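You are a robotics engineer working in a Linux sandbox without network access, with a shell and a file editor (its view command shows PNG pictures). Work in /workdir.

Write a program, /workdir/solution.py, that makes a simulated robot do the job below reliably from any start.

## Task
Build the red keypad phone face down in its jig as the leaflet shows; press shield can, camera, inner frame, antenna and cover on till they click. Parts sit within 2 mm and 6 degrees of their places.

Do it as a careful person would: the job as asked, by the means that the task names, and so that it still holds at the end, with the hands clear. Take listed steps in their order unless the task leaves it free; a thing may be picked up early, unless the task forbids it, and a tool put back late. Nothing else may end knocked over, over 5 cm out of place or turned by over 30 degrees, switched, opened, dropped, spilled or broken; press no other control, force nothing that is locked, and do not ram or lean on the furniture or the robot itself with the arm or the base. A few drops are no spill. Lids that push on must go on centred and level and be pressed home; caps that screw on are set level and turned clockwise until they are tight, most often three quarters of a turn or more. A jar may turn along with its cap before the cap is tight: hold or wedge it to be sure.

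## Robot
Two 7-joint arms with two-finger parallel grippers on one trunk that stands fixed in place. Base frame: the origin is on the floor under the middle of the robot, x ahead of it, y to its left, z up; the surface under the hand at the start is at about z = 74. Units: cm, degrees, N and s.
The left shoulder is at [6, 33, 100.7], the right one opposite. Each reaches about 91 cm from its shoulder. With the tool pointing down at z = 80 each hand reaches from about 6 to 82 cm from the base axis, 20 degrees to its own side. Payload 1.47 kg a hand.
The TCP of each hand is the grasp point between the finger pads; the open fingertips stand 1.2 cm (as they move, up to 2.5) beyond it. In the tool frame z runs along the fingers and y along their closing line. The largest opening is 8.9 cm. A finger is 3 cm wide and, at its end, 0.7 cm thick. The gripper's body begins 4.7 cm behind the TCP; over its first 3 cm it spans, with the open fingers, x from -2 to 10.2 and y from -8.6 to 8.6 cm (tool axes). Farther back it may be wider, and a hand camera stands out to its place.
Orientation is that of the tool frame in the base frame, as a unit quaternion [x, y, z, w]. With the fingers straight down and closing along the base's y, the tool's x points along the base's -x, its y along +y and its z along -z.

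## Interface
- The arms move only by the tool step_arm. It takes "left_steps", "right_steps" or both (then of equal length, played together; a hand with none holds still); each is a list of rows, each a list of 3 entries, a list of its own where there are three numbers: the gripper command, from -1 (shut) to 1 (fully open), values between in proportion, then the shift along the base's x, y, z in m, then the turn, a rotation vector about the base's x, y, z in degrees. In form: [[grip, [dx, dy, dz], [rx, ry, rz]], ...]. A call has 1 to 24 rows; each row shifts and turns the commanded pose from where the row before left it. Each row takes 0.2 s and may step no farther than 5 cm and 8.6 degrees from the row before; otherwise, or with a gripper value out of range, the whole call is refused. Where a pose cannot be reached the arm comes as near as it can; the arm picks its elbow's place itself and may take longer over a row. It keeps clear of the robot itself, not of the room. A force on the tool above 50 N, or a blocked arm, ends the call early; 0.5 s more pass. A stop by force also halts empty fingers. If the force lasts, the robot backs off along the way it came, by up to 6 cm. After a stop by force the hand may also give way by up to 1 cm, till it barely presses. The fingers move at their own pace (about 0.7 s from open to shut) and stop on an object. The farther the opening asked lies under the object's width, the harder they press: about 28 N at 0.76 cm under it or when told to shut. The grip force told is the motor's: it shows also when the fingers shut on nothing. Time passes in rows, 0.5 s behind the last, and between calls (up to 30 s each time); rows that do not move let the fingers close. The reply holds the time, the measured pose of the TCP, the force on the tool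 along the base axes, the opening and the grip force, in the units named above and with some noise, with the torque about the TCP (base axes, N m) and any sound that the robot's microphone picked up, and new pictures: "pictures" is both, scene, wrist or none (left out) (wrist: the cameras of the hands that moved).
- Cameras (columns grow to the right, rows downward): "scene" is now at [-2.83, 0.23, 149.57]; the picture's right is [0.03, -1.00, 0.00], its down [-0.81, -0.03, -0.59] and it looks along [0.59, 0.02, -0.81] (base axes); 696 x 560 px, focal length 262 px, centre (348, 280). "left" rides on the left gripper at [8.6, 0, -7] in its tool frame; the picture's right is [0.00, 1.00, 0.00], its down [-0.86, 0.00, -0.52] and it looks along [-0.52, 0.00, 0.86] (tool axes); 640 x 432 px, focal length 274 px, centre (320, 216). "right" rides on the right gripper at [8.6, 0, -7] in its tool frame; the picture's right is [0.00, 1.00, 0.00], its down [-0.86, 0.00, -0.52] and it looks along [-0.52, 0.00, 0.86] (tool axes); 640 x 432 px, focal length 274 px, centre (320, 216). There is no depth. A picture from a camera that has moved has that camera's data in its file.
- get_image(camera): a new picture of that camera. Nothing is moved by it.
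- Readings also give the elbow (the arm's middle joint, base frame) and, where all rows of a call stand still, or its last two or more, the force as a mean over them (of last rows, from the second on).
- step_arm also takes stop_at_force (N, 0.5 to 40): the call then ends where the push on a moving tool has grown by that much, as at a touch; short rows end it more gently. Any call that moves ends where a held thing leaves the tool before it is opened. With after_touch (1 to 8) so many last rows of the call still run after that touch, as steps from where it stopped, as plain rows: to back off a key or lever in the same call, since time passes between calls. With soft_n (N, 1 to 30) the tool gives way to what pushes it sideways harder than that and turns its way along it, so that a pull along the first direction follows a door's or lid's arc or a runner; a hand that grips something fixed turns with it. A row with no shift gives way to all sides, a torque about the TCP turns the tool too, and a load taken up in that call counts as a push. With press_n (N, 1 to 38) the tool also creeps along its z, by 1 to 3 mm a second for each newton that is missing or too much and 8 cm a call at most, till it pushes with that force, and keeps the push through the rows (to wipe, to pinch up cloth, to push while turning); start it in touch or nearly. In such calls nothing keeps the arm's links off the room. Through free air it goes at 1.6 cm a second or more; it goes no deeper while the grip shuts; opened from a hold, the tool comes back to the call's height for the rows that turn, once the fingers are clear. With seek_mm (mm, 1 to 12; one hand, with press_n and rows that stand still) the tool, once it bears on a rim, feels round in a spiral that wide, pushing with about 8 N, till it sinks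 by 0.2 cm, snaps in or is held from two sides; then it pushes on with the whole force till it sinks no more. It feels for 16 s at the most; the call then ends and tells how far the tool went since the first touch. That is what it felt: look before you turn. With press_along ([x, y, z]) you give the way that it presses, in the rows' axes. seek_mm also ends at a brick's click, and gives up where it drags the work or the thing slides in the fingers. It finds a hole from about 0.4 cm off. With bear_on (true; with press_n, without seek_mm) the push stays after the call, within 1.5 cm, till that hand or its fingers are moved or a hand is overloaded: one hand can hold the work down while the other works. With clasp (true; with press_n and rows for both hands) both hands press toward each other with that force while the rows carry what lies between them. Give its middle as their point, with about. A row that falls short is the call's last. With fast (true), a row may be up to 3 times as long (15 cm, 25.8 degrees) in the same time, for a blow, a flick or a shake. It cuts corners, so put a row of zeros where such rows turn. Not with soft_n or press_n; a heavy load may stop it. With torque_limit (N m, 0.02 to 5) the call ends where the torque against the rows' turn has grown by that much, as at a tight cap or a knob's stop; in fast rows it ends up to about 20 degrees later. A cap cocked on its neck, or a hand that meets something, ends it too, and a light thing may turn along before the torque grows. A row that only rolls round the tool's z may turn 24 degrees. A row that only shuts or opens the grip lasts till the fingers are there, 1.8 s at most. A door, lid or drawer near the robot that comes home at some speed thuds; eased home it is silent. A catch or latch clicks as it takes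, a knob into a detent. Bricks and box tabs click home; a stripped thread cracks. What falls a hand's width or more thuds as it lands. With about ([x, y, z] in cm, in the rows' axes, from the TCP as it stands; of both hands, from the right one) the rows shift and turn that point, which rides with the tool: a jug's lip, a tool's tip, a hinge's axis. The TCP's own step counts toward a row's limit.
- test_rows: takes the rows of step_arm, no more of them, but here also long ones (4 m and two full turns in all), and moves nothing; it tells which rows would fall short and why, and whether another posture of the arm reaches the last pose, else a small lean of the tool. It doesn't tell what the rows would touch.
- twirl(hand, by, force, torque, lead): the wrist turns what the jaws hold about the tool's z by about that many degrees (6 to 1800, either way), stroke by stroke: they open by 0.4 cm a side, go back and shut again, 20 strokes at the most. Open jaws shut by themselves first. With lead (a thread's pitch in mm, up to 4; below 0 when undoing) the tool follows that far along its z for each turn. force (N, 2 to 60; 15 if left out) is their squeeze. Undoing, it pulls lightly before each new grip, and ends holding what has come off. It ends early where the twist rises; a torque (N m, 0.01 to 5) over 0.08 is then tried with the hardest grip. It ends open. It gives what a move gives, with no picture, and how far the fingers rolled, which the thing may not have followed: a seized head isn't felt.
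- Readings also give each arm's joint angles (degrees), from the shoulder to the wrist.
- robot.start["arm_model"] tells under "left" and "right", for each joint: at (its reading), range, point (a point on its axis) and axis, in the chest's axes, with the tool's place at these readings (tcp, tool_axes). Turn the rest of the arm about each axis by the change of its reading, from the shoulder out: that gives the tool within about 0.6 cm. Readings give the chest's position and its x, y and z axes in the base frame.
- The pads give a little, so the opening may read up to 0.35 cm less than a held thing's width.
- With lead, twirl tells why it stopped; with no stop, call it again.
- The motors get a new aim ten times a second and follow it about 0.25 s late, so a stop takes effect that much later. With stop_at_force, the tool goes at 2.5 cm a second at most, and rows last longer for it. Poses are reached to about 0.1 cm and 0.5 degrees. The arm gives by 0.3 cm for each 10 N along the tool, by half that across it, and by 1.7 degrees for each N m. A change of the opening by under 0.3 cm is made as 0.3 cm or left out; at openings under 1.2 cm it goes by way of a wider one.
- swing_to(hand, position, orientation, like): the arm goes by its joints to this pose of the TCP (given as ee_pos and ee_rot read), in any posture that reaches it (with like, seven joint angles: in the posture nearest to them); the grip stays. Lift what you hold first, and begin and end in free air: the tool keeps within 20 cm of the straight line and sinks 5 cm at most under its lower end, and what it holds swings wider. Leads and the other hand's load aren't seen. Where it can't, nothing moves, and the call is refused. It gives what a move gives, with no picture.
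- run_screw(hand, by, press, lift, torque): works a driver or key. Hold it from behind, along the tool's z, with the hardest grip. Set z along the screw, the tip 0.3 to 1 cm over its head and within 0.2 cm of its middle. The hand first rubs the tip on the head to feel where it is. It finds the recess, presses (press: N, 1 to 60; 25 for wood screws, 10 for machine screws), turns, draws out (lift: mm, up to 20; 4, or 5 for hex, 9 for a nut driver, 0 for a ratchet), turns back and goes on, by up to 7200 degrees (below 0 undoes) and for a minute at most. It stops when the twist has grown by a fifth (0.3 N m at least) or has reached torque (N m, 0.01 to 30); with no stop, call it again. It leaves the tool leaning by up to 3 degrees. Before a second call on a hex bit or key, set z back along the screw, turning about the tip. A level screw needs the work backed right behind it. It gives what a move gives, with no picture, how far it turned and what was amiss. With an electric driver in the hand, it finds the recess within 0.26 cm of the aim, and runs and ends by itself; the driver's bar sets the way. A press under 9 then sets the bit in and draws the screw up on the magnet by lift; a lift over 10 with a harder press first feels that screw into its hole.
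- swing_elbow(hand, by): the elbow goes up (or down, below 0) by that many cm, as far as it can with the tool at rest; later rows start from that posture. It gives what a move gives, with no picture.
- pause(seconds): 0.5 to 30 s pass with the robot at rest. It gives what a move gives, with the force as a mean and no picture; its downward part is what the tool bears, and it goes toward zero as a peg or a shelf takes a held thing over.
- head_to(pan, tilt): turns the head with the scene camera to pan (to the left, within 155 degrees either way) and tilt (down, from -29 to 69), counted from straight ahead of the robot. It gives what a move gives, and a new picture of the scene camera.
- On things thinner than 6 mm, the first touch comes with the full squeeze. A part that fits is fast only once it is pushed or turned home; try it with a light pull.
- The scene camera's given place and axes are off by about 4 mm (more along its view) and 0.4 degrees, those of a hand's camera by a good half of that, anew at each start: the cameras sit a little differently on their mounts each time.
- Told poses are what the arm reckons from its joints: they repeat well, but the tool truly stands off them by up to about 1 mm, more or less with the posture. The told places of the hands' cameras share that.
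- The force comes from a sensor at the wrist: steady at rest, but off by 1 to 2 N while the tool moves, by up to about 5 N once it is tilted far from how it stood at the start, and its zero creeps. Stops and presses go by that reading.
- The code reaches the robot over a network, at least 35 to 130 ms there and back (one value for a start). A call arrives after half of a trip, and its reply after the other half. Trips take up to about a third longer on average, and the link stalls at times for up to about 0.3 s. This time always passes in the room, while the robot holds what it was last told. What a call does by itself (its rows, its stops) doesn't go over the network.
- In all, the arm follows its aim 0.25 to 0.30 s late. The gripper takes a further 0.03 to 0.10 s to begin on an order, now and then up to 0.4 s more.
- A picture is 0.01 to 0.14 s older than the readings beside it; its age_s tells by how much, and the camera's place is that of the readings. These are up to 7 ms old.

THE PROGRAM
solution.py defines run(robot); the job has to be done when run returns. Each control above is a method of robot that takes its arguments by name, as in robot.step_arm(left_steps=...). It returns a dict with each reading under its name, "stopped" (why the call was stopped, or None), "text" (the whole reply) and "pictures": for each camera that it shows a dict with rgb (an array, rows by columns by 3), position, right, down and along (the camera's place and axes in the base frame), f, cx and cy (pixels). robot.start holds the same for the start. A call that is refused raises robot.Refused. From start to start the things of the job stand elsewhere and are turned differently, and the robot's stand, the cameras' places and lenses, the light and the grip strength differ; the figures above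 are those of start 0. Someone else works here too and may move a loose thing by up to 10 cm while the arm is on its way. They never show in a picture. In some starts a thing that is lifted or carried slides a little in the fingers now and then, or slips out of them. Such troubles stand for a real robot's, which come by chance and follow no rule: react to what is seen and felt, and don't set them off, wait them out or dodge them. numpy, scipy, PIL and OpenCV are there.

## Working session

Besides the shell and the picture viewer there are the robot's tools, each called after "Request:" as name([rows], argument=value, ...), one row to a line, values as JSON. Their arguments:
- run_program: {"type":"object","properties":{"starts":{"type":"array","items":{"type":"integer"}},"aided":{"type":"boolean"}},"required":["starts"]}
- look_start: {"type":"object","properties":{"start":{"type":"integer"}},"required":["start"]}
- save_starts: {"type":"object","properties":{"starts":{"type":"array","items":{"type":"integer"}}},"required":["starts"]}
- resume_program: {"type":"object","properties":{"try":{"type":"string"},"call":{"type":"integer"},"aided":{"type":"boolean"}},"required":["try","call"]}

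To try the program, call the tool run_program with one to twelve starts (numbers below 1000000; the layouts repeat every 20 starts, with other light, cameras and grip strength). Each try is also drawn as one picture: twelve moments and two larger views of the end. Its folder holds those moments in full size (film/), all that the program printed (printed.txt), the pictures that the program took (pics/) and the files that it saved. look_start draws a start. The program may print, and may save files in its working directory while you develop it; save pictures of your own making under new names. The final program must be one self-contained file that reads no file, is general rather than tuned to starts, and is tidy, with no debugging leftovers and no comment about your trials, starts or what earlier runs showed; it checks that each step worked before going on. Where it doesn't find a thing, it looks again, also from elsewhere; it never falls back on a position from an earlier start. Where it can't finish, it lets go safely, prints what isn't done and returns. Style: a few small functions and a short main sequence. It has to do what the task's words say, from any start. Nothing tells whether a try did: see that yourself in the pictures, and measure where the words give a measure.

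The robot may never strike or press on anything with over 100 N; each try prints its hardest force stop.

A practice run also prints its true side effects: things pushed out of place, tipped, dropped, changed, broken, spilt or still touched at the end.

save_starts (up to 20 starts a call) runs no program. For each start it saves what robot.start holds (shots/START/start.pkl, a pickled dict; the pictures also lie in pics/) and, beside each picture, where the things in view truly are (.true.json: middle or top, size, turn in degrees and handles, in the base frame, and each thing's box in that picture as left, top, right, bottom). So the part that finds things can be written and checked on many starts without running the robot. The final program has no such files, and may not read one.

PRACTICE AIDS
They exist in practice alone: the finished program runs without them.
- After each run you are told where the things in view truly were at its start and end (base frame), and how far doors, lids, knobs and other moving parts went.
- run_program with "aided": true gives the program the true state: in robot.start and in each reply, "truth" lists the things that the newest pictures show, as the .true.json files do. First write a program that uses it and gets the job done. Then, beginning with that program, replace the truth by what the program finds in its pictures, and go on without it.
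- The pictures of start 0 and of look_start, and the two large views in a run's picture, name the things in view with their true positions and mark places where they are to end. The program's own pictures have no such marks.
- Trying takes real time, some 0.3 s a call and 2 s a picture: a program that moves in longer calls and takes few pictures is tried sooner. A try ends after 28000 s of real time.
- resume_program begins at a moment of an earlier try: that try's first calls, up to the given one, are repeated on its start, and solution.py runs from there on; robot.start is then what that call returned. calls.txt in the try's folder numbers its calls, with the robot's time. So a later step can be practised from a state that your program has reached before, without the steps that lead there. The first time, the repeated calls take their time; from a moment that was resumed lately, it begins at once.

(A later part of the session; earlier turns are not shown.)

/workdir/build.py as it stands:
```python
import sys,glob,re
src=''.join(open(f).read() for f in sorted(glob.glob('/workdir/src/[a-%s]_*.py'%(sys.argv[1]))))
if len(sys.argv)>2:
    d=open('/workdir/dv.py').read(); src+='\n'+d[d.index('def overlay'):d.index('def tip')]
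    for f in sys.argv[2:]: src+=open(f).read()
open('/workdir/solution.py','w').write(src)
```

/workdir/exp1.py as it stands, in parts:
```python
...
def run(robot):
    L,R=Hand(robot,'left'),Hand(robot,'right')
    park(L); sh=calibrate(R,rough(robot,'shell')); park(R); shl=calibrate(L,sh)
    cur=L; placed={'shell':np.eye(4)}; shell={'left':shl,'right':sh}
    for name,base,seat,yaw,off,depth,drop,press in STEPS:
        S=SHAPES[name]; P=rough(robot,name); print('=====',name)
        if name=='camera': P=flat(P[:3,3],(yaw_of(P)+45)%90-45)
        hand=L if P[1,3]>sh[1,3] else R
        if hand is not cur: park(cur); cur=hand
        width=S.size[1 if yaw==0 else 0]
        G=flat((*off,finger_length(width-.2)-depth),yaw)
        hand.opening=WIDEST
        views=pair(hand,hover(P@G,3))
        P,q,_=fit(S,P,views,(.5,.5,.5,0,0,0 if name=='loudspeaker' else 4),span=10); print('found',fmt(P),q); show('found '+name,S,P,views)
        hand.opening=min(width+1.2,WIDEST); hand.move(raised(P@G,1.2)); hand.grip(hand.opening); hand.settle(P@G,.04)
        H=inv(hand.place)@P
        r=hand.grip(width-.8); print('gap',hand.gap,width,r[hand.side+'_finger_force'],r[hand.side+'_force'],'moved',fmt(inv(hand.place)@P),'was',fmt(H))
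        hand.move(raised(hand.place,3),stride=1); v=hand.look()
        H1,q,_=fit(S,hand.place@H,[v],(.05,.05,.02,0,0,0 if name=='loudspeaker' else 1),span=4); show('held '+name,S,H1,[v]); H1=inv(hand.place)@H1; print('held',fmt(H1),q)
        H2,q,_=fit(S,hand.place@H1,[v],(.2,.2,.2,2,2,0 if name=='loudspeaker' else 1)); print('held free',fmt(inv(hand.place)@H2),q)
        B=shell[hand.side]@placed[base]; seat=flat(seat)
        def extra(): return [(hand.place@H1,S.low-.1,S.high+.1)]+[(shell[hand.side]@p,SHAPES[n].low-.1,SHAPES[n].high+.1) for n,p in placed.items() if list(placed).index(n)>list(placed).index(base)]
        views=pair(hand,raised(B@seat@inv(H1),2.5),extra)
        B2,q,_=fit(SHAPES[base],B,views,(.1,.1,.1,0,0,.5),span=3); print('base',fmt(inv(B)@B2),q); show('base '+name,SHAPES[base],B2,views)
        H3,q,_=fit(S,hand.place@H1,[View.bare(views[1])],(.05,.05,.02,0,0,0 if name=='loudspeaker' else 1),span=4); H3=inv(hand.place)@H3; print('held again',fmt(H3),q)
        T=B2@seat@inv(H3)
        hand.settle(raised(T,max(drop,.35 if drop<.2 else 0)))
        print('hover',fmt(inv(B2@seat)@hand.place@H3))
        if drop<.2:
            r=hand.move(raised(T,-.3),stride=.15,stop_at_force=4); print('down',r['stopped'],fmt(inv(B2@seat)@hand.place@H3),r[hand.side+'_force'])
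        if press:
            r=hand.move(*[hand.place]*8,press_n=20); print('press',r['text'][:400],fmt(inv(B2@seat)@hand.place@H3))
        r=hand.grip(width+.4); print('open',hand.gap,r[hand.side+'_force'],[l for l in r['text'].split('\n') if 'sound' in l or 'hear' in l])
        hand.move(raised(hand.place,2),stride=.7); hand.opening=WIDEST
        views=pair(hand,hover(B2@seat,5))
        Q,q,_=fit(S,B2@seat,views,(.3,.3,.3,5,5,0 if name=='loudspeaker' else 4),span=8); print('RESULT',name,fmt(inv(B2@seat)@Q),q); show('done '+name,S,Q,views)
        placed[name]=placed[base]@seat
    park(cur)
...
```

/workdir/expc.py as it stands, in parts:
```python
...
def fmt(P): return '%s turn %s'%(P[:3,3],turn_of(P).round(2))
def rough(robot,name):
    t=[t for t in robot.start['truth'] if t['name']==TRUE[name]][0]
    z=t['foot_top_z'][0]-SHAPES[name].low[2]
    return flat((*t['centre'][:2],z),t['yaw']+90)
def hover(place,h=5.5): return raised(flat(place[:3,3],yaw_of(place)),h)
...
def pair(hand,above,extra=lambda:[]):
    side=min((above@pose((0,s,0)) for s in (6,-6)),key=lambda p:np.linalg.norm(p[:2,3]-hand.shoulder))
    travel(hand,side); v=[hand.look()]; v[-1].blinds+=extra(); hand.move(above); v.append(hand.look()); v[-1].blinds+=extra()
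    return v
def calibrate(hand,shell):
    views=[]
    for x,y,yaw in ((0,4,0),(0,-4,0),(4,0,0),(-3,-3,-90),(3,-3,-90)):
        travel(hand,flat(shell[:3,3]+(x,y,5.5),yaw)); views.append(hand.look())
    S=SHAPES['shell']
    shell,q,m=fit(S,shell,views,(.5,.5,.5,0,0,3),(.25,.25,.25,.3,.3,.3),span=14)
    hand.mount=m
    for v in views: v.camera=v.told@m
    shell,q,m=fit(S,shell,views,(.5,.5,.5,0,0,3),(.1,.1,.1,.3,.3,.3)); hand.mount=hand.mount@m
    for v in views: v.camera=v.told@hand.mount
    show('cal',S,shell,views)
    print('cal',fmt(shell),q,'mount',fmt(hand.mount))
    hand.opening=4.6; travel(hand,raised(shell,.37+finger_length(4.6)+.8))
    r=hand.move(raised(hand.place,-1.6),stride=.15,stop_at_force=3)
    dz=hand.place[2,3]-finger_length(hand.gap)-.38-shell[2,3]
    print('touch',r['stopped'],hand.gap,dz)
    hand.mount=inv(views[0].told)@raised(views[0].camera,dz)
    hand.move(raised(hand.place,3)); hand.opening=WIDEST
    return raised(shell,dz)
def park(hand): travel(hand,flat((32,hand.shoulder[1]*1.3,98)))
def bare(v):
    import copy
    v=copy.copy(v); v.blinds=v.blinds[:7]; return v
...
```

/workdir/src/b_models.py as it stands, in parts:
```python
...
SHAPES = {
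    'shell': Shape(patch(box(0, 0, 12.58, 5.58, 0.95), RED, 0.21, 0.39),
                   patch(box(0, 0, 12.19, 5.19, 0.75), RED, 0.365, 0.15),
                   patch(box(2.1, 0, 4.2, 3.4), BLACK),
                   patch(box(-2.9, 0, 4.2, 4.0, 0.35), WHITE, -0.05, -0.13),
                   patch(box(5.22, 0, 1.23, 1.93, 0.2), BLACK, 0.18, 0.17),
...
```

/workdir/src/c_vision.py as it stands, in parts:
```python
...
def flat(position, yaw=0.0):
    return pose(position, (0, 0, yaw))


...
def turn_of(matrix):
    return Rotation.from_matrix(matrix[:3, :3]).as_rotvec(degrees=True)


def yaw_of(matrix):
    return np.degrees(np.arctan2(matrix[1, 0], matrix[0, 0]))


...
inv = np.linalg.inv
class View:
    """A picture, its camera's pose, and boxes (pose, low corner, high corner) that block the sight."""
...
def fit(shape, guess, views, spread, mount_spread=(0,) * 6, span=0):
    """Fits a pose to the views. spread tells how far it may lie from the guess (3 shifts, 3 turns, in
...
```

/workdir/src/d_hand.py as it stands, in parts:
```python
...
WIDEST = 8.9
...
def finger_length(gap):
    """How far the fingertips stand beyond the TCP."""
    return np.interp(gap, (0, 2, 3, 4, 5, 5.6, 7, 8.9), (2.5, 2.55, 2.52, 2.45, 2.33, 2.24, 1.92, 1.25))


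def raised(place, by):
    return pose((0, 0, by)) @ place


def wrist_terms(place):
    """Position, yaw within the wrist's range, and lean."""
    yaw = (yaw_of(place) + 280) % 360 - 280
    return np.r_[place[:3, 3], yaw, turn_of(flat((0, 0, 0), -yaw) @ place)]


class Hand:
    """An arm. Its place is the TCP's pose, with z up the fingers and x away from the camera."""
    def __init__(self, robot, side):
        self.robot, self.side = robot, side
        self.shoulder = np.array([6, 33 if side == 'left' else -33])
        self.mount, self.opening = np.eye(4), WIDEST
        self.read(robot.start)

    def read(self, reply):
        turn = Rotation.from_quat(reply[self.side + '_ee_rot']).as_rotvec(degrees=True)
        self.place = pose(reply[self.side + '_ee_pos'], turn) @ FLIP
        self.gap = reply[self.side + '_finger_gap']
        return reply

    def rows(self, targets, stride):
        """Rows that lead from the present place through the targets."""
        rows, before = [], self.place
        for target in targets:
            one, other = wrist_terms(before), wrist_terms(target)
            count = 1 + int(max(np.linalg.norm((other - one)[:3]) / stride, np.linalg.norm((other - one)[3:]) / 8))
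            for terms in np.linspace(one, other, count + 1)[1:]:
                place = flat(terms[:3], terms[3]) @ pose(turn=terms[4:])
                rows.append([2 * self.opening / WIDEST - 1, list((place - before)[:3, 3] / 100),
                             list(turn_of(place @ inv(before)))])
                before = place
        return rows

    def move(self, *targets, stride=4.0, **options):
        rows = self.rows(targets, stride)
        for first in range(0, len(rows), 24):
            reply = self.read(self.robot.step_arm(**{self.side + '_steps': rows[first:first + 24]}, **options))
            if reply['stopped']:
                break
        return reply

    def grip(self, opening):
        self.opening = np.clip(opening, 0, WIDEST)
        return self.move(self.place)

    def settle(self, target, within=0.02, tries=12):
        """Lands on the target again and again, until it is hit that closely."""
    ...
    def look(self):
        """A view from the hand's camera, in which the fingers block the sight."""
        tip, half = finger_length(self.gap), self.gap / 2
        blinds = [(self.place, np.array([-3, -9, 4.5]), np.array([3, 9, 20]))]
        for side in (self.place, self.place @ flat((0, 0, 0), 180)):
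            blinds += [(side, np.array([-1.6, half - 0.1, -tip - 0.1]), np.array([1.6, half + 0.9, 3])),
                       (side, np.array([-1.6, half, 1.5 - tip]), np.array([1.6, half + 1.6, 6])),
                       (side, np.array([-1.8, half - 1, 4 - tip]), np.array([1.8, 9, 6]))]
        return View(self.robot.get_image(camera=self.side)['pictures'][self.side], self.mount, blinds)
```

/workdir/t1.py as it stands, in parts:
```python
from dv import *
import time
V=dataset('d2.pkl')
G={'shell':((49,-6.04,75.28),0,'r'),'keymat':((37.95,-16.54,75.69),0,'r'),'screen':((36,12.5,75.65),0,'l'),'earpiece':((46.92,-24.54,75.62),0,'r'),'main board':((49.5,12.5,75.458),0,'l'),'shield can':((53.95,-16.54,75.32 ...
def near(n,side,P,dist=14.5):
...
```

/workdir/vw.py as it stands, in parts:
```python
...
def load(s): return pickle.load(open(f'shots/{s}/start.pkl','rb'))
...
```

```bash
cd /workdir; python - <<'E'
s=open('src/d_hand.py').read()
s=s.replace('''def wrist_terms(place):
    """Position, yaw within the wrist's range, and lean."""
    yaw = (yaw_of(place) + 280) % 360 - 280
    return np.r_[place[:3, 3], yaw, turn_of(flat((0, 0, 0), -yaw) @ place)]


''','')
s=s.replace("""        self.shoulder = np.array([6, 33 if side == 'left' else -33])
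""","""        self.sign = 1 if side == 'left' else -1
        self.shoulder = np.array([6, 33 * self.sign])
""")
s=s.replace('''    def rows(self''','''    def terms(self, place):
        """Position, yaw within the wrist's range, and lean."""
        yaw = self.sign * ((self.sign * yaw_of(place) + 70) % 360 - 70)
        return np.r_[place[:3, 3], yaw, turn_of(flat((0, 0, 0), -yaw) @ place)]

    def rows(self''').replace("wrist_terms(","self.terms(")
open('src/d_hand.py','w').write(s)
s=open('expc.py').read()
s=s.replace("(-3,-3,-90),(3,-3,-90)","(-3,3*hand.sign,90*hand.sign),(3,3*hand.sign,90*hand.sign)")
open('expc.py','w').write(s)
E
cat > exp2.py <<'E'
def run(robot):
    L,R=Hand(robot,'left'),Hand(robot,'right')
    park(L); sh=calibrate(R,rough(robot,'shell'))
    hand=R
    for name,off in (('keymat',0),('sim card',0),('earpiece',0),('earpiece',-.95),('shield can',0),('antenna',0),('loudspeaker',0),('main board',0),('screen',0)):
        if name=='main board': park(R); calibrate(L,sh); hand=L
        S=SHAPES[name]; P=rough(robot,name); width=S.size[1]+(.08 if name=='loudspeaker' else 0); fresh=False
        for squeeze in (.12,.3,.8):
            for depth in (.4,.32,.25,.19,.13):
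                G=flat((off,0,finger_length(width)-depth))
                if not fresh:
                    hand.opening=WIDEST; views=pair(hand,hover(P@G,3)); P,q,_=fit(S,P,views,(.5,.5,.5,0,0,0 if name=='loudspeaker' else 4),span=14); fresh=True
                    print('found',name,fmt(P),q)
                    hand.opening=width+.6; hand.move(raised(P@G,1.2))
                hand.settle(P@G,.025,5); a=hand.place.copy()
                r=hand.grip(width-squeeze); g1=hand.gap; dz=hand.place[2,3]-a[2,3]
                r2=hand.move(raised(hand.place,1),stride=.5)
                ok=r2[hand.side+'_finger_force']>3
                print(name,off,'sq',squeeze,'depth',depth,round(finger_length(width)+P[2,3]-a[2,3],2),'gap',g1,hand.gap,'F',r[hand.side+'_finger_force'],r2[hand.side+'_finger_force'],r[hand.side+'_force'],'dz %.2f'%dz,ok,r['stopped'],r2['stopped'])
                if ok: hand.move(raised(a,-.1),stride=.2,stop_at_force=2)
                hand.grip(width+.6)
                if not ok: fresh=False; hand.move(raised(hand.place,1.5)); break
        hand.move(raised(hand.place,2))
E
python build.py d expc.py exp2.py
```

```text
(no output)
```

Request:
run_program(starts=[2], aided=true)

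```text
start 2: the program ran to its end; ended at 1008 s after 888 calls; force stops 7, the hardest at 61 N; side effects: none; picture: runs/009_start2/film.png
truly, at the start (base frame, cm): gold earpiece middle [47.0, -24.5, 75.5], turned -90.0 degrees; small screen middle [36.0, 12.5, 75.5], turned -90.0 degrees; white keymat middle [38.0, -16.5, 75.5], turned -90.0 degrees; green main board middle [49.5, 12.5, 75.5], turned -90.0 degrees; blue vibration motor middle [54.0, -24.5, 75.6], turned -90.0 degrees; yellow sim card middle [39.5, -25.0, 75.3], turned -90.0 degrees; round loudspeaker middle [47.0, -16.5, 75.5], turned -90.0 degrees; white battery pack middle [36.0, 4.0, 75.5], turned -90.0 degrees; shield can middle [54.0, -16.5, 75.2], turned -90.0 degrees; square camera middle [33.7, -8.9, 75.0], turned -37.0 degrees; grey inner frame middle [49.5, 4.0, 75.0], turned -90.0 degrees; orange antenna middle [54.0, -32.0, 75.5], turned -90.0 degrees; red battery cover middle [46.4, 26.0, 75.4], turned 180.0 degrees; red face shell middle [49.0, -6.0, 75.9], turned -90.0 degrees; blue job board middle [45.0, -6.0, 75.9], turned -90.0 degrees; keypad phone leaflet middle [73.6, 4.4, 87.3], turned -88.0 degrees
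truly, at the end (base frame, cm): gold earpiece middle [48.5, -25.1, 74.8], turned -83.0 degrees; small screen middle [35.9, 12.2, 75.5], turned -90.0 degrees; white keymat middle [38.0, -17.7, 75.5], turned -90.0 degrees; green main board middle [49.8, 12.7, 75.5], turned -90.0 degrees; blue vibration motor middle [54.0, -24.7, 75.6], turned -90.0 degrees; yellow sim card middle [39.6, -26.4, 75.1], turned -94.0 degrees; round loudspeaker middle [46.8, -16.2, 75.5], turned -76.0 degrees; white battery pack middle [36.0, 3.8, 75.5], turned -90.0 degrees; shield can middle [54.3, -16.1, 75.3], turned -87.0 degrees; square camera middle [33.7, -9.1, 75.0], turned -37.0 degrees; grey inner frame middle [49.5, 3.8, 75.0], turned -90.0 degrees; orange antenna middle [54.2, -31.7, 75.5], turned -89.0 degrees; red battery cover middle [46.4, 25.8, 75.4], turned 180.0 degrees; blue job board middle [45.0, -6.2, 75.9], turned -90.0 degrees; red face shell middle [49.0, -6.2, 75.9], turned -90.0 degrees; keypad phone leaflet middle [73.6, 4.4, 87.3], turned -88.0 degrees
.   -0.07] 0.9404296875
main board 0 sq 0.12 depth 0.4 0.41 gap 5.01 5.01 F 27.0 26.7 [-0.1, 0.2, 0.6] dz 0.03 True None None
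main board 0 sq 0.12 depth 0.32 0.3 gap 5.01 5.01 F 18.2 17.3 [-0.1, 0.5, 0.3] dz 0.00 True None None
main board 0 sq 0.12 depth 0.25 0.28 gap 5.01 5.01 F 18.0 17.3 [-0.1, 0.3, 0.5] dz 0.01 True None None
main board 0 sq 0.12 depth 0.19 0.24 gap 4.87 4.87 F 0.1 0.0 [-0.4, 0.4, 0.6] dz 0.03 False None None
found main board [49.586 12.028 75.405] turn [ 0.    0.   -0.78] 0.9428571428571428
main board 0 sq 0.3 depth 0.4 0.41 gap 5.01 5.01 F 17.3 17.4 [-0.4, 0.4, 0.4] dz 0.02 True None None
main board 0 sq 0.3 depth 0.32 0.32 gap 5.01 5.01 F 18.4 18.2 [-0.1, 0.0, 0.2] dz 0.03 True None None
main board 0 sq 0.3 depth 0.25 0.27 gap 4.65 4.65 F 0.3 0.0 [0.1, 0.7, 0.5] dz 0.02 False None None
found main board [49.717 12.277 75.401] turn [ 0.    0.   -0.03] 0.9404296875
main board 0 sq 0.8 depth 0.4 0.39 gap 5.01 5.01 F 27.6 27.7 [-0.4, 0.3, 0.5] dz 0.03 True None None
main board 0 sq 0.8 depth 0.32 0.29 gap 5.01 5.01 F 27.8 27.2 [-0.4, 0.7, 3.1] dz 0.00 True None None
main board 0 sq 0.8 depth 0.25 0.23 gap 4.2 4.2 F 0.2 0.1 [-0.1, 0.6, 0.4] dz 0.01 False None None
found screen [36.022 12.317 75.629] turn [ 0.    0.   -0.04] 0.984144960362401
screen 0 sq 0.12 depth 0.4 0.43 gap 3.81 3.81 F 27.1 27.6 [-0.1, 0.3, 0.2] dz 0.02 True None None
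screen 0 sq 0.12 depth 0.32 0.31 gap 3.81 3.81 F 26.9 27.9 [-0.1, 0.2, 0.2] dz 0.00 True None None
screen 0 sq 0.12 depth 0.25 0.18 gap 3.72 3.67 F 0.1 0.1 [0.0, 0.7, 2.1] dz 0.05 False None None
found screen [36.033 12.285 75.669] turn [0.  0.  0.1] 0.9863945578231292
screen 0 sq 0.3 depth 0.4 0.45 gap 3.81 3.81 F 18.5 18.3 [0.1, 0.4, 0.0] dz 0.01 True None None
screen 0 sq 0.3 depth 0.32 0.31 gap 3.81 3.81 F 18.3 18.2 [-0.1, 0.5, 0.3] dz 0.00 True None None
screen 0 sq 0.3 depth 0.25 0.27 gap 3.53 3.53 F 0.2 0.0 [-0.5, 0.1, 0.4] dz 0.01 False stopped in row 1 (left hand): the held thing left the tool; the commanded pose is now the measured one None
found screen [36.037 12.535 75.637] turn [ 0.   0.  -0.3] 0.9729119638826185
screen 0 sq 0.8 depth 0.4 0.42 gap 3.81 3.81 F 27.9 27.3 [0.1, 0.2, 0.1] dz 0.01 True None None
screen 0 sq 0.8 depth 0.32 0.33 gap 3.81 3.81 F 27.5 27.5 [0.1, 0.8, 0.0] dz 0.00 True None None
screen 0 sq 0.8 depth 0.25 0.28 gap 3.05 3.0 F 1.3 0.0 [0.3, -1.5, 2.4] dz 0.13 False stopped in row 1 (left hand): the held thing left the tool; the commanded pose is now the measured one None
```

```bash
cd /workdir; cut -c1-200 runs/009_start2/printed.txt
```

```text
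cal [48.944 -6.032 75.175] turn [ 0.    0.   -0.07] 0.8858435337945716 mount [-0.018 -0.06  -0.111] turn [-0.27  0.14  0.34]
touch stopped in row 6 (right hand): the force on the tool changed by as much as was asked; the commanded pose now lies on the row's line, as far along as the tool got 4.59 0.1861389249373957
found keymat [ 37.942 -16.544  75.744] turn [ 0.    0.   -0.03] 0.940279542566709
keymat 0 sq 0.12 depth 0.4 0.42 gap 4.48 4.48 F 17.8 18.1 [0.3, -0.2, 0.4] dz 0.01 True None None
keymat 0 sq 0.12 depth 0.32 0.37 gap 4.51 4.51 F 18.0 18.1 [0.4, -0.1, -0.1] dz 0.00 True None None
keymat 0 sq 0.12 depth 0.25 0.22 gap 4.4 4.4 F 0.0 0.0 [0.2, -0.4, 0.0] dz 0.00 False None None
found keymat [ 38.01  -16.804  75.75 ] turn [ 0.    0.   -0.93] 0.9417721518987342
keymat 0 sq 0.3 depth 0.4 0.42 gap 4.51 4.51 F 18.0 18.0 [0.2, -0.3, 0.0] dz 0.01 True None None
keymat 0 sq 0.3 depth 0.32 0.3 gap 4.48 4.48 F 18.7 17.8 [0.3, -0.1, 0.1] dz 0.01 True None None
keymat 0 sq 0.3 depth 0.25 0.23 gap 4.31 4.31 F 0.0 0.0 [0.3, 0.1, 0.0] dz -0.02 False stopped in row 1 (right hand): the held thing left the tool; the commanded pose is now the measured one None
found keymat [ 37.968 -17.011  75.758] turn [ 0.    0.   -0.93] 0.9408805031446541
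keymat 0 sq 0.8 depth 0.4 0.4 gap 4.51 4.51 F 27.2 27.2 [0.2, -0.3, 0.1] dz 0.00 True None None
keymat 0 sq 0.8 depth 0.32 0.33 gap 4.48 4.48 F 27.1 27.5 [0.3, -0.2, -0.2] dz -0.01 True None None
keymat 0 sq 0.8 depth 0.25 0.24 gap 3.67 3.67 F 0.0 0.1 [0.3, -0.1, 0.2] dz -0.03 False None None
found sim card [ 39.39  -25.054  75.445] turn [0.   0.   0.15] 0.9976190476190476
sim card 0 sq 0.12 depth 0.4 0.39 gap 2.49 2.49 F 27.3 27.7 [0.3, -0.3, 0.0] dz 0.01 True None None
sim card 0 sq 0.12 depth 0.32 0.35 gap 2.49 2.49 F 18.5 27.3 [0.5, 0.0, 0.0] dz 0.00 True None None
sim card 0 sq 0.12 depth 0.25 0.26 gap 2.49 2.49 F 27.4 27.2 [0.5, -0.4, 0.1] dz 0.00 True None None
sim card 0 sq 0.12 depth 0.19 0.18 gap 2.41 2.35 F 0.8 0.1 [0.2, 0.4, 0.9] dz 0.02 False None None
found sim card [ 39.523 -25.195  75.421] turn [ 0.    0.   -0.32] 0.9904761904761905
sim card 0 sq 0.3 depth 0.4 0.39 gap 2.49 2.49 F 17.8 17.5 [0.3, 0.1, -0.1] dz 0.00 True None None
sim card 0 sq 0.3 depth 0.32 0.29 gap 2.16 2.16 F 0.2 0.1 [0.3, 0.0, -0.2] dz 0.10 False stopped in row 1 (right hand): the held thing left the tool; the commanded pose is now the measured one None
found sim card [ 39.664 -25.575  75.406] turn [ 0.    0.   -8.96] 0.9785714285714285
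sim card 0 sq 0.8 depth 0.4 0.42 gap 2.49 2.49 F 27.1 27.1 [0.7, 2.4, -0.1] dz 0.03 True None None
sim card 0 sq 0.8 depth 0.32 0.3 gap 1.68 1.68 F 0.0 0.1 [0.4, 0.5, 4.5] dz 0.16 False None None
found earpiece [ 46.999 -24.539  75.572] turn [0.  0.  0.5] 0.8991935483870968
earpiece 0 sq 0.12 depth 0.4 0.44 gap 1.6 1.6 F 16.9 17.1 [0.5, 0.0, 0.0] dz 0.01 True None None
earpiece 0 sq 0.12 depth 0.32 0.35 gap 1.6 1.6 F 16.9 17.3 [0.5, -0.1, -0.1] dz 0.01 True None None
earpiece 0 sq 0.12 depth 0.25 0.3 gap 1.6 1.6 F 16.5 16.8 [0.2, -0.1, 0.0] dz 0.00 True None None
earpiece 0 sq 0.12 depth 0.19 0.16 gap 1.6 1.6 F 16.6 17.4 [0.4, 0.1, 0.1] dz -0.03 True None None
earpiece 0 sq 0.12 depth 0.13 0.16 gap 1.6 1.6 F 16.8 17.3 [0.3, 0.0, 0.1] dz -0.01 True None None
earpiece 0 sq 0.3 depth 0.4 0.42 gap 1.6 1.6 F 17.7 17.9 [0.3, 0.0, 0.1] dz 0.00 True None None
earpiece 0 sq 0.3 depth 0.32 0.3 gap 1.6 1.6 F 17.2 17.9 [0.0, -0.1, 0.2] dz 0.01 True None None
earpiece 0 sq 0.3 depth 0.25 0.21 gap 1.6 1.6 F 17.5 17.7 [0.4, -0.1, 0.1] dz 0.00 True None None
earpiece 0 sq 0.3 depth 0.19 0.18 gap 1.6 1.6 F 17.9 17.8 [0.4, 0.2, -0.1] dz 0.00 True None None
earpiece 0 sq 0.3 depth 0.13 0.1 gap 1.23 1.23 F 0.2 0.1 [-0.1, -0.4, 0.4] dz 0.02 False None None
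found earpiece [ 47.86  -24.431  74.067] turn [ 0.    0.   -0.47] 0.20967741935483872
earpiece 0 sq 0.8 depth 0.4 -0.5 gap 1.4 1.4 F 27.8 17.0 [-3.1, -8.3, 8.5] dz 0.01 True None stopped in row 1 (right hand): the held thing left the tool; the commanded pose is now the measured one
earpiece 0 sq 0.8 depth 0.32 -0.52 gap 1.4 1.4 F 17.4 16.9 [-2.0, -4.1, 6.4] dz 0.00 True None None
earpiece 0 sq 0.8 depth 0.25 -0.49 gap 1.43 1.43 F 19.5 19.4 [-1.5, -4.5, 36.1] dz 0.03 True None None
earpiece 0 sq 0.8 depth 0.19 -0.5 gap 1.4 1.4 F 17.6 18.1 [-1.5, -5.4, 33.9] dz 0.00 True None None
earpiece 0 sq 0.8 depth 0.13 -0.49 gap 1.4 1.4 F 18.5 18.7 [-4.9, -7.0, 31.5] dz 0.01 True None None
found earpiece [ 47.224 -24.541  75.037] turn [0.   0.   5.26] 0.45161290322580644
earpiece -0.95 sq 0.12 depth 0.4 0.37 gap 1.51 1.43 F 1.2 0.0 [-0.1, 1.1, -0.2] dz 0.00 False None None
found earpiece [ 47.123 -24.587  75.126] turn [0.   0.   2.88] 0.4879032258064516
earpiece -0.95 sq 0.3 depth 0.4 0.45 gap 1.48 1.29 F 5.1 0.1 [0.2, 1.3, 0.0] dz 0.00 False None None
found earpiece [ 47.078 -24.611  75.145] turn [0.   0.   2.31] 0.4879032258064516
earpiece -0.95 sq 0.8 depth 0.4 0.4 gap 1.43 1.43 F 16.5 16.9 [-0.5, 2.3, 2.7] dz 0.05 True None None
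earpiece -0.95 sq 0.8 depth 0.32 0.33 gap 1.43 1.4 F 16.6 16.6 [-0.4, -2.6, 0.4] dz -0.03 True None None
earpiece -0.95 sq 0.8 depth 0.25 0.22 gap 1.4 1.4 F 16.5 16.8 [-0.3, -2.6, 0.4] dz -0.02 True None None
earpiece -0.95 sq 0.8 depth 0.19 0.18 gap 1.12 1.12 F 13.6 13.4 [0.4, 2.9, -0.3] dz 0.02 True None None
earpiece -0.95 sq 0.8 depth 0.13 0.11 gap 1.12 1.12 F 13.5 14.3 [-0.5, 0.0, -0.2] dz 0.01 True None None
found shield can [ 53.949 -16.717  75.302] turn [ 0.    0.   -0.05] 0.845873786407767
shield can 0 sq 0.12 depth 0.4 0.43 gap 3.0 3.0 F 18.0 18.3 [-0.2, 0.2, -0.2] dz -0.01 True None None
shield can 0 sq 0.12 depth 0.32 0.31 gap 3.0 3.0 F 18.6 19.1 [-0.1, 0.2, -0.1] dz 0.00 True None None
shield can 0 sq 0.12 depth 0.25 0.29 gap 3.0 3.0 F 3.6 3.3 [-0.3, 0.2, -0.2] dz 0.11 True None None
shield can 0 sq 0.12 depth 0.19 0.2 gap 3.0 3.0 F 27.4 27.1 [-0.1, 0.0, 0.0] dz 0.01 True None None
shield can 0 sq 0.12 depth 0.13 0.11 gap 2.91 2.88 F 0.8 0.0 [-0.1, 0.0, 0.9] dz 0.04 False None None
found shield can [ 54.23  -16.719  75.271] turn [ 0.    0.   -0.08] 0.9223300970873787
shield can 0 sq 0.3 depth 0.4 0.39 gap 3.0 3.0 F 16.6 16.4 [-0.1, 0.2, -0.1] dz 0.01 True None None
shield can 0 sq 0.3 depth 0.32 0.29 gap 3.0 3.0 F 16.9 16.2 [-0.2, 0.2, 0.0] dz -0.01 True None None
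shield can 0 sq 0.3 depth 0.25 0.26 gap 3.0 3.0 F 18.2 19.1 [-0.2, 0.1, -0.2] dz -0.02 True None None
shield can 0 sq 0.3 depth 0.19 0.22 gap 3.0 3.0 F 16.5 16.8 [-0.1, -0.1, -0.1] dz -0.01 True None None
shield can 0 sq 0.3 depth 0.13 0.12 gap 2.72 2.63 F 1.8 0.1 [-1.4, -2.5, 4.3] dz 0.12 False None None
found shield can [ 54.173 -16.528  75.329] turn [ 0.    0.   -0.03] 0.8774271844660194
shield can 0 sq 0.8 depth 0.4 0.43 gap 3.0 3.0 F 27.9 27.2 [-0.3, 0.1, 0.2] dz -0.03 True None None
shield can 0 sq 0.8 depth 0.32 0.37 gap 3.0 3.0 F 27.3 27.3 [-0.1, 0.1, -0.1] dz 0.00 True None None
shield can 0 sq 0.8 depth 0.25 0.22 gap 3.0 3.0 F 26.7 27.1 [-0.2, -0.4, 0.6] dz 0.02 True None None
shield can 0 sq 0.8 depth 0.19 0.17 gap 2.21 2.21 F 0.6 0.0 [0.4, -0.7, 1.3] dz 0.02 False None None
found antenna [ 53.936 -32.281  75.706] turn [ 0.    0.   -0.11] 0.9970588235294118
antenna 0 sq 0.12 depth 0.4 0.43 gap 2.6 2.6 F 18.4 18.5 [-0.2, -0.1, 0.4] dz 0.05 True None None
antenna 0 sq 0.12 depth 0.32 0.31 gap 2.6 2.6 F 18.5 18.4 [-0.1, -0.4, 0.2] dz 0.01 True None None
antenna 0 sq 0.12 depth 0.25 0.26 gap 2.6 2.6 F 18.5 18.0 [0.1, -0.1, 0.3] dz 0.01 True None None
antenna 0 sq 0.12 depth 0.19 0.11 gap 2.44 2.41 F 0.1 0.0 [-0.3, 0.3, 2.1] dz 0.07 False None None
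found antenna [ 53.907 -32.305  75.721] turn [ 0.    0.   -0.32] 0.9941176470588236
antenna 0 sq 0.3 depth 0.4 0.38 gap 2.63 2.63 F 18.2 18.5 [-0.4, 0.0, 0.4] dz 0.01 True None None
antenna 0 sq 0.3 depth 0.32 0.3 gap 2.6 2.6 F 18.2 18.4 [0.1, 0.0, 0.4] dz 0.01 True None None
antenna 0 sq 0.3 depth 0.25 0.29 gap 2.6 2.6 F 18.8 18.6 [0.2, -0.3, 0.2] dz 0.00 True None None
antenna 0 sq 0.3 depth 0.19 0.24 gap 2.6 2.6 F 18.3 18.5 [0.0, -0.1, -0.1] dz 0.01 True None None
antenna 0 sq 0.3 depth 0.13 0.13 gap 2.32 2.32 F 0.6 0.0 [0.0, 1.0, 1.7] dz 0.05 False None None
found antenna [ 54.054 -31.929  75.708] turn [0.  0.  0.5] 0.9941176470588236
antenna 0 sq 0.8 depth 0.4 0.42 gap 2.6 2.6 F 27.4 27.9 [0.0, 0.1, 0.3] dz 0.00 True None None
antenna 0 sq 0.8 depth 0.32 0.34 gap 2.6 2.6 F 27.8 27.1 [0.2, 0.2, 0.2] dz 0.02 True None None
antenna 0 sq 0.8 depth 0.25 0.25 gap 2.6 2.6 F 27.6 27.1 [0.0, 0.2, 0.3] dz -0.03 True None None
antenna 0 sq 0.8 depth 0.19 0.24 gap 2.6 2.6 F 27.2 27.6 [-0.1, -0.2, 0.4] dz 0.00 True None None
antenna 0 sq 0.8 depth 0.13 0.13 gap 1.79 1.79 F 0.0 0.1 [-0.2, -0.9, 3.4] dz 0.13 False None None
found loudspeaker [ 46.947 -16.738  75.711] turn [0. 0. 0.] 0.9174528301886793
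loudspeaker 0 sq 0.12 depth 0.4 0.35 gap 1.99 1.99 F 28.2 2.4 [0.0, 0.2, 0.3] dz 0.00 False None stopped in row 2 (right hand): the held thing left the tool; the commanded pose is now the measured one
found loudspeaker [ 46.949 -16.852  75.669] turn [0. 0. 0.] 0.9174528301886793
loudspeaker 0 sq 0.3 depth 0.4 0.34 gap 1.99 1.99 F 18.0 18.0 [0.1, 0.0, 0.4] dz 0.01 True None None
loudspeaker 0 sq 0.3 depth 0.32 0.28 gap 1.99 1.99 F 17.5 17.9 [-0.1, 0.0, 0.3] dz 0.01 True None None
loudspeaker 0 sq 0.3 depth 0.25 0.35 gap 1.99 1.99 F 17.5 17.7 [0.1, 0.0, 0.4] dz -0.02 True None None
loudspeaker 0 sq 0.3 depth 0.19 0.23 gap 1.99 1.99 F 17.6 17.6 [0.2, -0.2, 0.5] dz 0.00 True None None
loudspeaker 0 sq 0.3 depth 0.13 0.12 gap 1.71 1.68 F 0.4 0.0 [0.5, 1.2, 3.0] dz 0.05 False None None
found loudspeaker [ 46.508 -16.577  75.565] turn [0. 0. 0.] 0.33490566037735847
loudspeaker 0 sq 0.8 depth 0.4 0.41 gap 1.2 1.15 F 1.3 0.2 [0.6, 3.2, 1.5] dz 0.13 False None None
cal [48.999 -6.171 75.456] turn [ 0.   0.  -0.1] 0.886302835741038 mount [ 0.151 -0.062 -0.113] turn [-0.08 -0.24  0.06]
touch stopped in row 8 (left hand): the force on the tool changed by as much as was asked; the commanded pose now lies on the row's line, as far along as the tool got 4.59 -0.06490032511914023
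found main board [49.514 12.332 75.421] turn [ 0.    0.   -0.07] 0.9404296875
main board 0 sq 0.12 depth 0.4 0.41 gap 5.01 5.01 F 27.0 26.7 [-0.1, 0.2, 0.6] dz 0.03 True None None
main board 0 sq 0.12 depth 0.32 0.3 gap 5.01 5.01 F 18.2 17.3 [-0.1, 0.5, 0.3] dz 0.00 True None None
main board 0 sq 0.12 depth 0.25 0.28 gap 5.01 5.01 F 18.0 17.3 [-0.1, 0.3, 0.5] dz 0.01 True None None
main board 0 sq 0.12 depth 0.19 0.24 gap 4.87 4.87 F 0.1 0.0 [-0.4, 0.4, 0.6] dz 0.03 False None None
found main board [49.586 12.028 75.405] turn [ 0.    0.   -0.78] 0.9428571428571428
main board 0 sq 0.3 depth 0.4 0.41 gap 5.01 5.01 F 17.3 17.4 [-0.4, 0.4, 0.4] dz 0.02 True None None
main board 0 sq 0.3 depth 0.32 0.32 gap 5.01 5.01 F 18.4 18.2 [-0.1, 0.0, 0.2] dz 0.03 True None None
main board 0 sq 0.3 depth 0.25 0.27 gap 4.65 4.65 F 0.3 0.0 [0.1, 0.7, 0.5] dz 0.02 False None None
found main board [49.717 12.277 75.401] turn [ 0.    0.   -0.03] 0.9404296875
main board 0 sq 0.8 depth 0.4 0.39 gap 5.01 5.01 F 27.6 27.7 [-0.4, 0.3, 0.5] dz 0.03 True None None
main board 0 sq 0.8 depth 0.32 0.29 gap 5.01 5.01 F 27.8 27.2 [-0.4, 0.7, 3.1] dz 0.00 True None None
main board 0 sq 0.8 depth 0.25 0.23 gap 4.2 4.2 F 0.2 0.1 [-0.1, 0.6, 0.4] dz 0.01 False None None
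found screen [36.022 12.317 75.629] turn [ 0.    0.   -0.04] 0.984144960362401
screen 0 sq 0.12 depth 0.4 0.43 gap 3.81 3.81 F 27.1 27.6 [-0.1, 0.3, 0.2] dz 0.02 True None None
screen 0 sq 0.12 depth 0.32 0.31 gap 3.81 3.81 F 26.9 27.9 [-0.1, 0.2, 0.2] dz 0.00 True None None
screen 0 sq 0.12 depth 0.25 0.18 gap 3.72 3.67 F 0.1 0.1 [0.0, 0.7, 2.1] dz 0.05 False None None
found screen [36.033 12.285 75.669] turn [0.  0.  0.1] 0.9863945578231292
screen 0 sq 0.3 depth 0.4 0.45 gap 3.81 3.81 F 18.5 18.3 [0.1, 0.4, 0.0] dz 0.01 True None None
screen 0 sq 0.3 depth 0.32 0.31 gap 3.81 3.81 F 18.3 18.2 [-0.1, 0.5, 0.3] dz 0.00 True None None
screen 0 sq 0.3 depth 0.25 0.27 gap 3.53 3.53 F 0.2 0.0 [-0.5, 0.1, 0.4] dz 0.01 False stopped in row 1 (left hand): the held thing left the tool; the commanded pose is now the measured one None
found screen [36.037 12.535 75.637] turn [ 0.   0.  -0.3] 0.9729119638826185
screen 0 sq 0.8 depth 0.4 0.42 gap 3.81 3.81 F 27.9 27.3 [0.1, 0.2, 0.1] dz 0.01 True None None
screen 0 sq 0.8 depth 0.32 0.33 gap 3.81 3.81 F 27.5 27.5 [0.1, 0.8, 0.0] dz 0.00 True None None
screen 0 sq 0.8 depth 0.25 0.28 gap 3.05 3.0 F 1.3 0.0 [0.3, -1.5, 2.4] dz 0.13 False stopped in row 1 (left hand): the held thing left the tool; the commanded pose is now the measured one None
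```

```bash
cd /workdir; cat runs/007_start2/pics/423_left.json; echo; cat runs/007_start2/pics/427_left.json; echo; python - <<'E'
s=open('src/d_hand.py').read()
s=s.replace("""        rows = self.rows(targets, stride)
        for first""","""        rows = self.rows(list(targets) + [targets[-1]] * rest, stride)
        for first""").replace("def move(self, *targets, stride=4.0, **options):","def move(self, *targets, stride=4.0, rest=1, **options):")
s=s.replace("""        tip, half = finger_length""","""        picture = self.read(self.robot.get_image(camera=self.side))['pictures'][self.side]
        tip, half = finger_length""").replace("View(self.robot.get_image(camera=self.side)['pictures'][self.side], self.mount, blinds)","View(picture, self.mount, blinds)")
open('src/d_hand.py','w').write(s)
E
python - <<'E'
import pickle
d=pickle.load(open('/workdir/shots/2/start.pkl','rb')); print({k:v for k,v in d['pictures']['left'].items() if k!='rgb'})
E
grep -n "get_image\|keys" runs/00[2-4]*/printed.txt | head -5 | cut -c1-600
```

```text
{"position": [27.37, 4.13, 87.98], "right": [0.0074, 1.0, 0.0001], "down": [0.8541, -0.0064, 0.52], "along": [0.5199, -0.0037, -0.8542], "f": 274.1, "cx": 320.0, "cy": 216.0, "age_s": 0.028}
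{"position": [40.46, -5.86, 88.53], "right": [-0.0017, 1.0, 0.0006], "down": [0.8559, 0.0013, 0.5171], "along": [0.5171, 0.0014, -0.8559], "f": 274.1, "cx": 320.0, "cy": 216.0, "age_s": 0.04}
{'position': array([ 33.65,  18.98, 115.09]), 'right': array([-1.2e-03,  1.0e+00, -5.0e-04]), 'down': array([0.8551, 0.0013, 0.5186]), 'along': array([ 5.186e-01,  2.000e-04, -8.551e-01]), 'f': 274.1, 'cx': 320.0, 'cy': 216.0, 'age_s': 0.029}
```

```bash
cd /workdir; python - <<'E'
s=open('src/d_hand.py').read()
s=s.replace("""        picture = self.read(self.robot.get_image(camera=self.side))['pictures'][self.side]
""","""        picture = self.move(self.place, rest=0, pictures='wrist')['pictures'][self.side]
""")
open('src/d_hand.py','w').write(s)
s=open('exp1.py').read()
run=s[s.index('def run(robot)'):s.index('def bare(v)')]
run=run.replace("G=flat((*off,finger_length(width-.2)-depth),yaw)","G=flat((*off,finger_length(width)-depth),yaw*hand.sign)")
run=run.replace("hand.opening=min(width+1.2,WIDEST); hand.move(raised(P@G,1.2)); hand.grip(hand.opening); hand.settle(P@G,.04)","assert q>.6; hand.opening=min(width+.7,WIDEST); hand.move(raised(P@G,1.2),rest=2); hand.settle(P@G,.03,5)")
run=run.replace("print('=====',name)","print('=====',name,round(time.time()-t0))").replace("def run(robot):","import time\ndef run(robot):\n    t0=time.time()")
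run=run.replace("print('press',r['text'][:400],","print('press',notes(r),r[hand.side+'_force'],").replace("[l for l in r['text'].split('\\n') if 'sound' in l or 'hear' in l]","notes(r)").replace("print('down',r['stopped'],","print('down',notes(r),")
run=run.replace("        hand.settle(raised(T,max(drop,.35 if drop<.2 else 0)))\n","        hand.settle(raised(T,drop or .4))\n").replace("if drop<.2:","if not drop:")
run=run.replace("        placed[name]=","        Bq,q,_=fit(SHAPES[base],B2,[with_blinds(v,[(Q,S.low-.1,S.high+.1)]+extra()[1:]) for v in views],(.1,.1,.1,.5,.5,.5),span=3); print('REL',name,fmt(inv(Bq@seat)@Q),q,'base',fmt(inv(B2)@Bq))\n        placed[name]=")
open('exp2.py','w').write('''
def notes(r): return [l[:150] for l in r['text'].split('\\n') if not l.startswith(('left_','right_','clock','chest','head'))]
def with_blinds(v,b):
    v=bare(v); v.blinds=v.blinds+b; return v
STEPS=[('keymat','shell',(-2.9,0,.3),0,(0,0),.38,.52,0),
('screen','shell',(2.1,0,.33),90,(0,0),.38,.41,0),
('earpiece','shell',(5.22,0,.37),0,(0,0),.28,.35,0),
('main board','shell',(0,0,.48),0,(0,0),.38,.35,0),
('shield can','main board',(-3.8,0,.3),0,(0,0),.27,0,1),
('camera','main board',(4.1,0,.59),0,(0,0),.3,0,1),
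('sim card','main board',(.8,0,.09),0,(0,0),.38,.51,0),
('motor','main board',(3.9,-1.7,.65),90,(0,-.6),.35,0,0),
('inner frame','main board',(0,0,.5),0,(0,0),.38,0,1),
('antenna','inner frame',(5.36,-.36,.45),0,(0,0),.27,0,1),
('loudspeaker','inner frame',(-4.4,.4,.42),0,(0,0),.27,0,0),
('battery','inner frame',(.05,0,.5),0,(0,0),.38,0,0),
('cover','inner frame',(0,0,.77),0,(0,0),.8,0,1)]
'''+run.replace("        if hand is not cur","        if name=='cover' and yaw_of(P)<-50: yaw=180\n        if hand is not cur").replace("S.size[1 if yaw==0 else 0]","S.size[1 if yaw!=90 else 0]"))
E
python build.py d expc.py exp2.py; python -c "import solution"
```

```text
(no output)
```

Request:
run_program(starts=[2,1], aided=true)

```text
start 2: the program ran to its end; ended at 550 s after 376 calls; force stops 0; side effects: none; picture: runs/010_start2/film.png
truly, at the start (base frame, cm): gold earpiece middle [47.0, -24.5, 75.5], turned -90.0 degrees; small screen middle [36.0, 12.5, 75.5], turned -90.0 degrees; white keymat middle [38.0, -16.5, 75.5], turned -90.0 degrees; green main board middle [49.5, 12.5, 75.5], turned -90.0 degrees; blue vibration motor middle [54.0, -24.5, 75.6], turned -90.0 degrees; yellow sim card middle [39.5, -25.0, 75.3], turned -90.0 degrees; round loudspeaker middle [47.0, -16.5, 75.5], turned -90.0 degrees; white battery pack middle [36.0, 4.0, 75.5], turned -90.0 degrees; shield can middle [54.0, -16.5, 75.2], turned -90.0 degrees; square camera middle [33.7, -8.9, 75.0], turned -37.0 degrees; grey inner frame middle [49.5, 4.0, 75.0], turned -90.0 degrees; orange antenna middle [54.0, -32.0, 75.5], turned -90.0 degrees; red battery cover middle [46.4, 26.0, 75.4], turned 180.0 degrees; red face shell middle [49.0, -6.0, 75.9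], turned -90.0 degrees; blue job board middle [45.0, -6.0, 75.9], turned -90.0 degrees; keypad phone leaflet middle [73.6, 4.4, 87.3], turned -88.0 degrees
truly, at the end (base frame, cm): white keymat middle [38.1, -15.9, 75.5], turned -90.0 degrees; round loudspeaker middle [47.1, -16.2, 75.5], turned -90.0 degrees; red battery cover middle [49.1, -6.0, 76.5], turned -90.0 degrees; white usb lead middle [53.7, 55.3, 74.2]
6 -0.044  0.008] turn [-0.16 -0.06  0.27]
===== battery 608
found [36.043  4.018 75.784] turn [0.   0.   0.04] 0.9980392156862745
gap 3.61 3.58 27.3 [-0.3, 0.6, 0.1] moved [ 0.018 -0.001 -2.156] turn [-0.23 -0.11  0.15] was [ 0.018 -0.001 -2.146] turn [-0.23 -0.11  0.15]
held [-0.005  0.042 -2.17 ] turn [-0.23 -0.11  0.08] 0.8603603603603603
held free [ 0.012  0.043 -2.196] turn [-0.42 -0.23  0.02] 0.8642533936651584
base [0.002 0.046 0.24 ] turn [0.   0.   0.12] 0.8534278959810875
held again [ 0.021 -0.005 -2.157] turn [-0.23 -0.11  0.09] 0.8444444444444444
hover [0.002 0.033 0.417] turn [ 0.23 -0.23 -0.19]
down ["left joints allow a turn about the tool's z of: [70.0, -350.0]", "stopped in row 5 (left hand): the force on the tool changed by as much as was asked; the commanded pose now lies on the row's line, as far along as th"] [ 0.064 -0.021  0.176] turn [ 0.11 -0.    0.04] [-0.4, 0.3, 1.0]
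open 4.0 [-0.2, 0.4, 0.2] ["left joints allow a turn about the tool's z of: [70.0, -350.0]"]
RESULT battery [ 0.074 -0.005  0.041] turn [ 4.49 -0.22 -0.17] 0.9917864476386037
REL battery [0.04  0.009 0.038] turn [ 4.22 -0.61  0.14] 0.8192307692307692 base [ 0.03  -0.012  0.003] turn [ 0.26  0.4  -0.29]
===== cover 666
found [46.432 26.044 76.068] turn [ -0.    -0.   -90.16] 0.9887640449438202
gap 5.6 5.58 27.2 [0.0, 0.5, 0.5] moved [ 0.002  0.002 -1.462] turn [  0.13   0.38 179.92] was [ 0.012  0.006 -1.472] turn [  0.13   0.13 179.92]
held [-0.003  0.009 -1.465] turn [  0.13   0.13 179.91] 0.982532751091703
held free [-0.003  0.01  -1.468] turn [  0.02   0.21 179.9 ] 0.9781659388646288
base [0.02  0.038 0.13 ] turn [0.  0.  0.1] 0.9904306220095693
held again [-0.003 -0.029 -1.488] turn [  0.13   0.13 179.9 ] 0.8818380743982495
hover [0.001 0.01  0.424] turn [-0.26 -0.08 -0.01]
down ["left joints allow a turn about the tool's z of: [250.0, -100.0]", "stopped in row 6 (left hand): the force on the tool changed by as much as was asked; the commanded pose now lies on the row's line, as far along as th"] [-0.022 -0.012 -0.105] turn [ 0.42  0.03 -0.01] [-0.4, 0.3, 1.3]
press ["left joints allow a turn about the tool's z of: [250.0, -100.0]"] [-5.3, 7.4, 20.6] [-0.012 -0.095 -0.135] turn [ 0.31  0.03 -0.12]
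open 5.99 [0.1, 0.4, 0.5] ["left joints allow a turn about the tool's z of: [250.0, -100.0]"]
RESULT cover [-0.008 -0.088 -0.059] turn [ 0.13 -0.29 -0.02] 0.991701244813278
REL cover [-0.008 -0.088 -0.059] turn [ 0.13 -0.29 -0.02] 0.0 base [0. 0. 0.] turn [ 0.  0. -0.]

start 1: the program ran to its end; ended at 557 s after 395 calls; force stops 0; side effects: none; picture: runs/010_start1/film.png
truly, at the start (base frame, cm): gold earpiece middle [52.0, -19.5, 75.5], turned -90.0 degrees; small screen middle [41.0, 17.5, 75.5], turned -90.0 degrees; white keymat middle [43.0, -11.5, 75.5], turned -90.0 degrees; green main board middle [54.5, 17.5, 75.5], turned -90.0 degrees; blue vibration motor middle [59.0, -19.5, 75.6], turned -90.0 degrees; yellow sim card middle [44.5, -20.0, 75.3], turned -90.0 degrees; round loudspeaker middle [52.0, -11.5, 75.5], turned -90.0 degrees; white battery pack middle [41.0, 9.0, 75.5], turned -90.0 degrees; shield can middle [59.0, -11.5, 75.2], turned -90.0 degrees; square camera middle [56.2, -26.7, 75.0], turned 30.0 degrees; grey inner frame middle [54.5, 9.0, 75.0], turned -90.0 degrees; orange antenna middle [59.0, -27.0, 75.5], turned -90.0 degrees; red battery cover middle [60.8, 29.0, 75.4], turned 78.0 degrees; blue job board middle [50.0, -1.0, 75.9], turned -90.0 degrees; red face shell middle [54.0, -1.0, 75.9], turned -90.0 degrees
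truly, at the end (base frame, cm): yellow sim card middle [44.6, -20.5, 75.3], turned -90.0 degrees; red battery cover middle [54.1, -1.0, 76.5], turned -90.0 degrees; white usb lead middle [58.7, 60.3, 74.2]
0.054  0.052  0.159] turn [ 0.18  0.84 -0.06]
===== battery 633
found [40.99   9.004 75.774] turn [ 0.    0.   -0.11] 0.9961089494163424
gap 3.6 3.58 27.5 [0.6, -0.1, -0.5] moved [-0.029 -0.013 -2.156] turn [-0.46  0.23 -0.46] was [-0.039 -0.003 -2.156] turn [-0.46  0.23 -0.46]
held [-0.047 -0.017 -2.163] turn [-0.46  0.23 -0.52] 0.9
held free [-0.027 -0.017 -2.188] turn [-0.79  0.02 -0.61] 0.8863636363636364
base [-0.014  0.027  0.203] turn [ 0.    0.   -0.25] 0.8813953488372093
held again [-0.046 -0.015 -2.153] turn [-0.46  0.23 -0.35] 0.8823529411764706
hover [-0.005  0.026  0.341] turn [-0.12  0.46 -0.01]
down ["left joints allow a turn about the tool's z of: [60.0, -350.0]", "stopped in row 5 (left hand): the force on the tool changed by as much as was asked; the commanded pose now lies on the row's line, as far along as th"] [ 0.037  0.01  -0.03 ] turn [ 0.   -0.11 -0.01] [0.6, -0.4, -0.3]
open 4.0 [0.5, -0.3, -0.6] ["left joints allow a turn about the tool's z of: [60.0, -350.0]"]
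RESULT battery [ 0.07  -0.003 -0.068] turn [-0.2  -0.32  0.07] 0.9412915851272016
REL battery [ 0.019 -0.012 -0.063] turn [-0.4  -0.55  0.07] 0.8579545454545454 base [ 0.05   0.011 -0.004] turn [ 0.2   0.23 -0.  ]
===== cover 693
found [60.799 28.962 76.079] turn [  0.     0.   167.92] 0.997920997920998
gap 5.6 5.58 27.7 [0.4, 0.1, -0.4] moved [ 0.045 -0.02  -1.481] turn [-0.19 -0.37  0.09] was [ 0.021 -0.005 -1.461] turn [-0.19 -0.37  0.09]
held [ 0.088  0.044 -1.482] turn [-0.19 -0.37  0.07] 0.8840262582056893
held free [ 0.103  0.046 -1.493] turn [-0.18 -0.69  0.06] 0.9234135667396062
base [ 0.072 -0.051  0.127] turn [ 0.    0.   -0.19] 0.9363057324840764
held again [ 0.102 -0.005 -1.483] turn [-0.19 -0.37  0.04] 0.8995633187772926
hover [0.008 0.01  0.417] turn [-0.19 -0.02  0.09]
down ["left joints allow a turn about the tool's z of: [60.0, -350.0]", "stopped in row 6 (left hand): the force on the tool changed by as much as was asked; the commanded pose now lies on the row's line, as far along as th"] [-0.002  0.03  -0.003] turn [-0.19 -0.02  0.09] [0.1, 0.6, -0.1]
press ["left joints allow a turn about the tool's z of: [60.0, -350.0]"] [-8.6, 5.6, 19.3] [ 0.032 -0.01  -0.054] turn [-0.19  0.21  0.09]
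open 5.99 [0.5, 0.1, -0.6] ["left joints allow a turn about the tool's z of: [60.0, -350.0]"]
RESULT cover [-0.016 -0.005 -0.013] turn [ 0.   -0.39  0.02] 0.9948347107438017
REL cover [-0.016 -0.005 -0.013] turn [ 0.   -0.39  0.02] 0.0 base [-0.  0.  0.] turn [0. 0. 0.]
```

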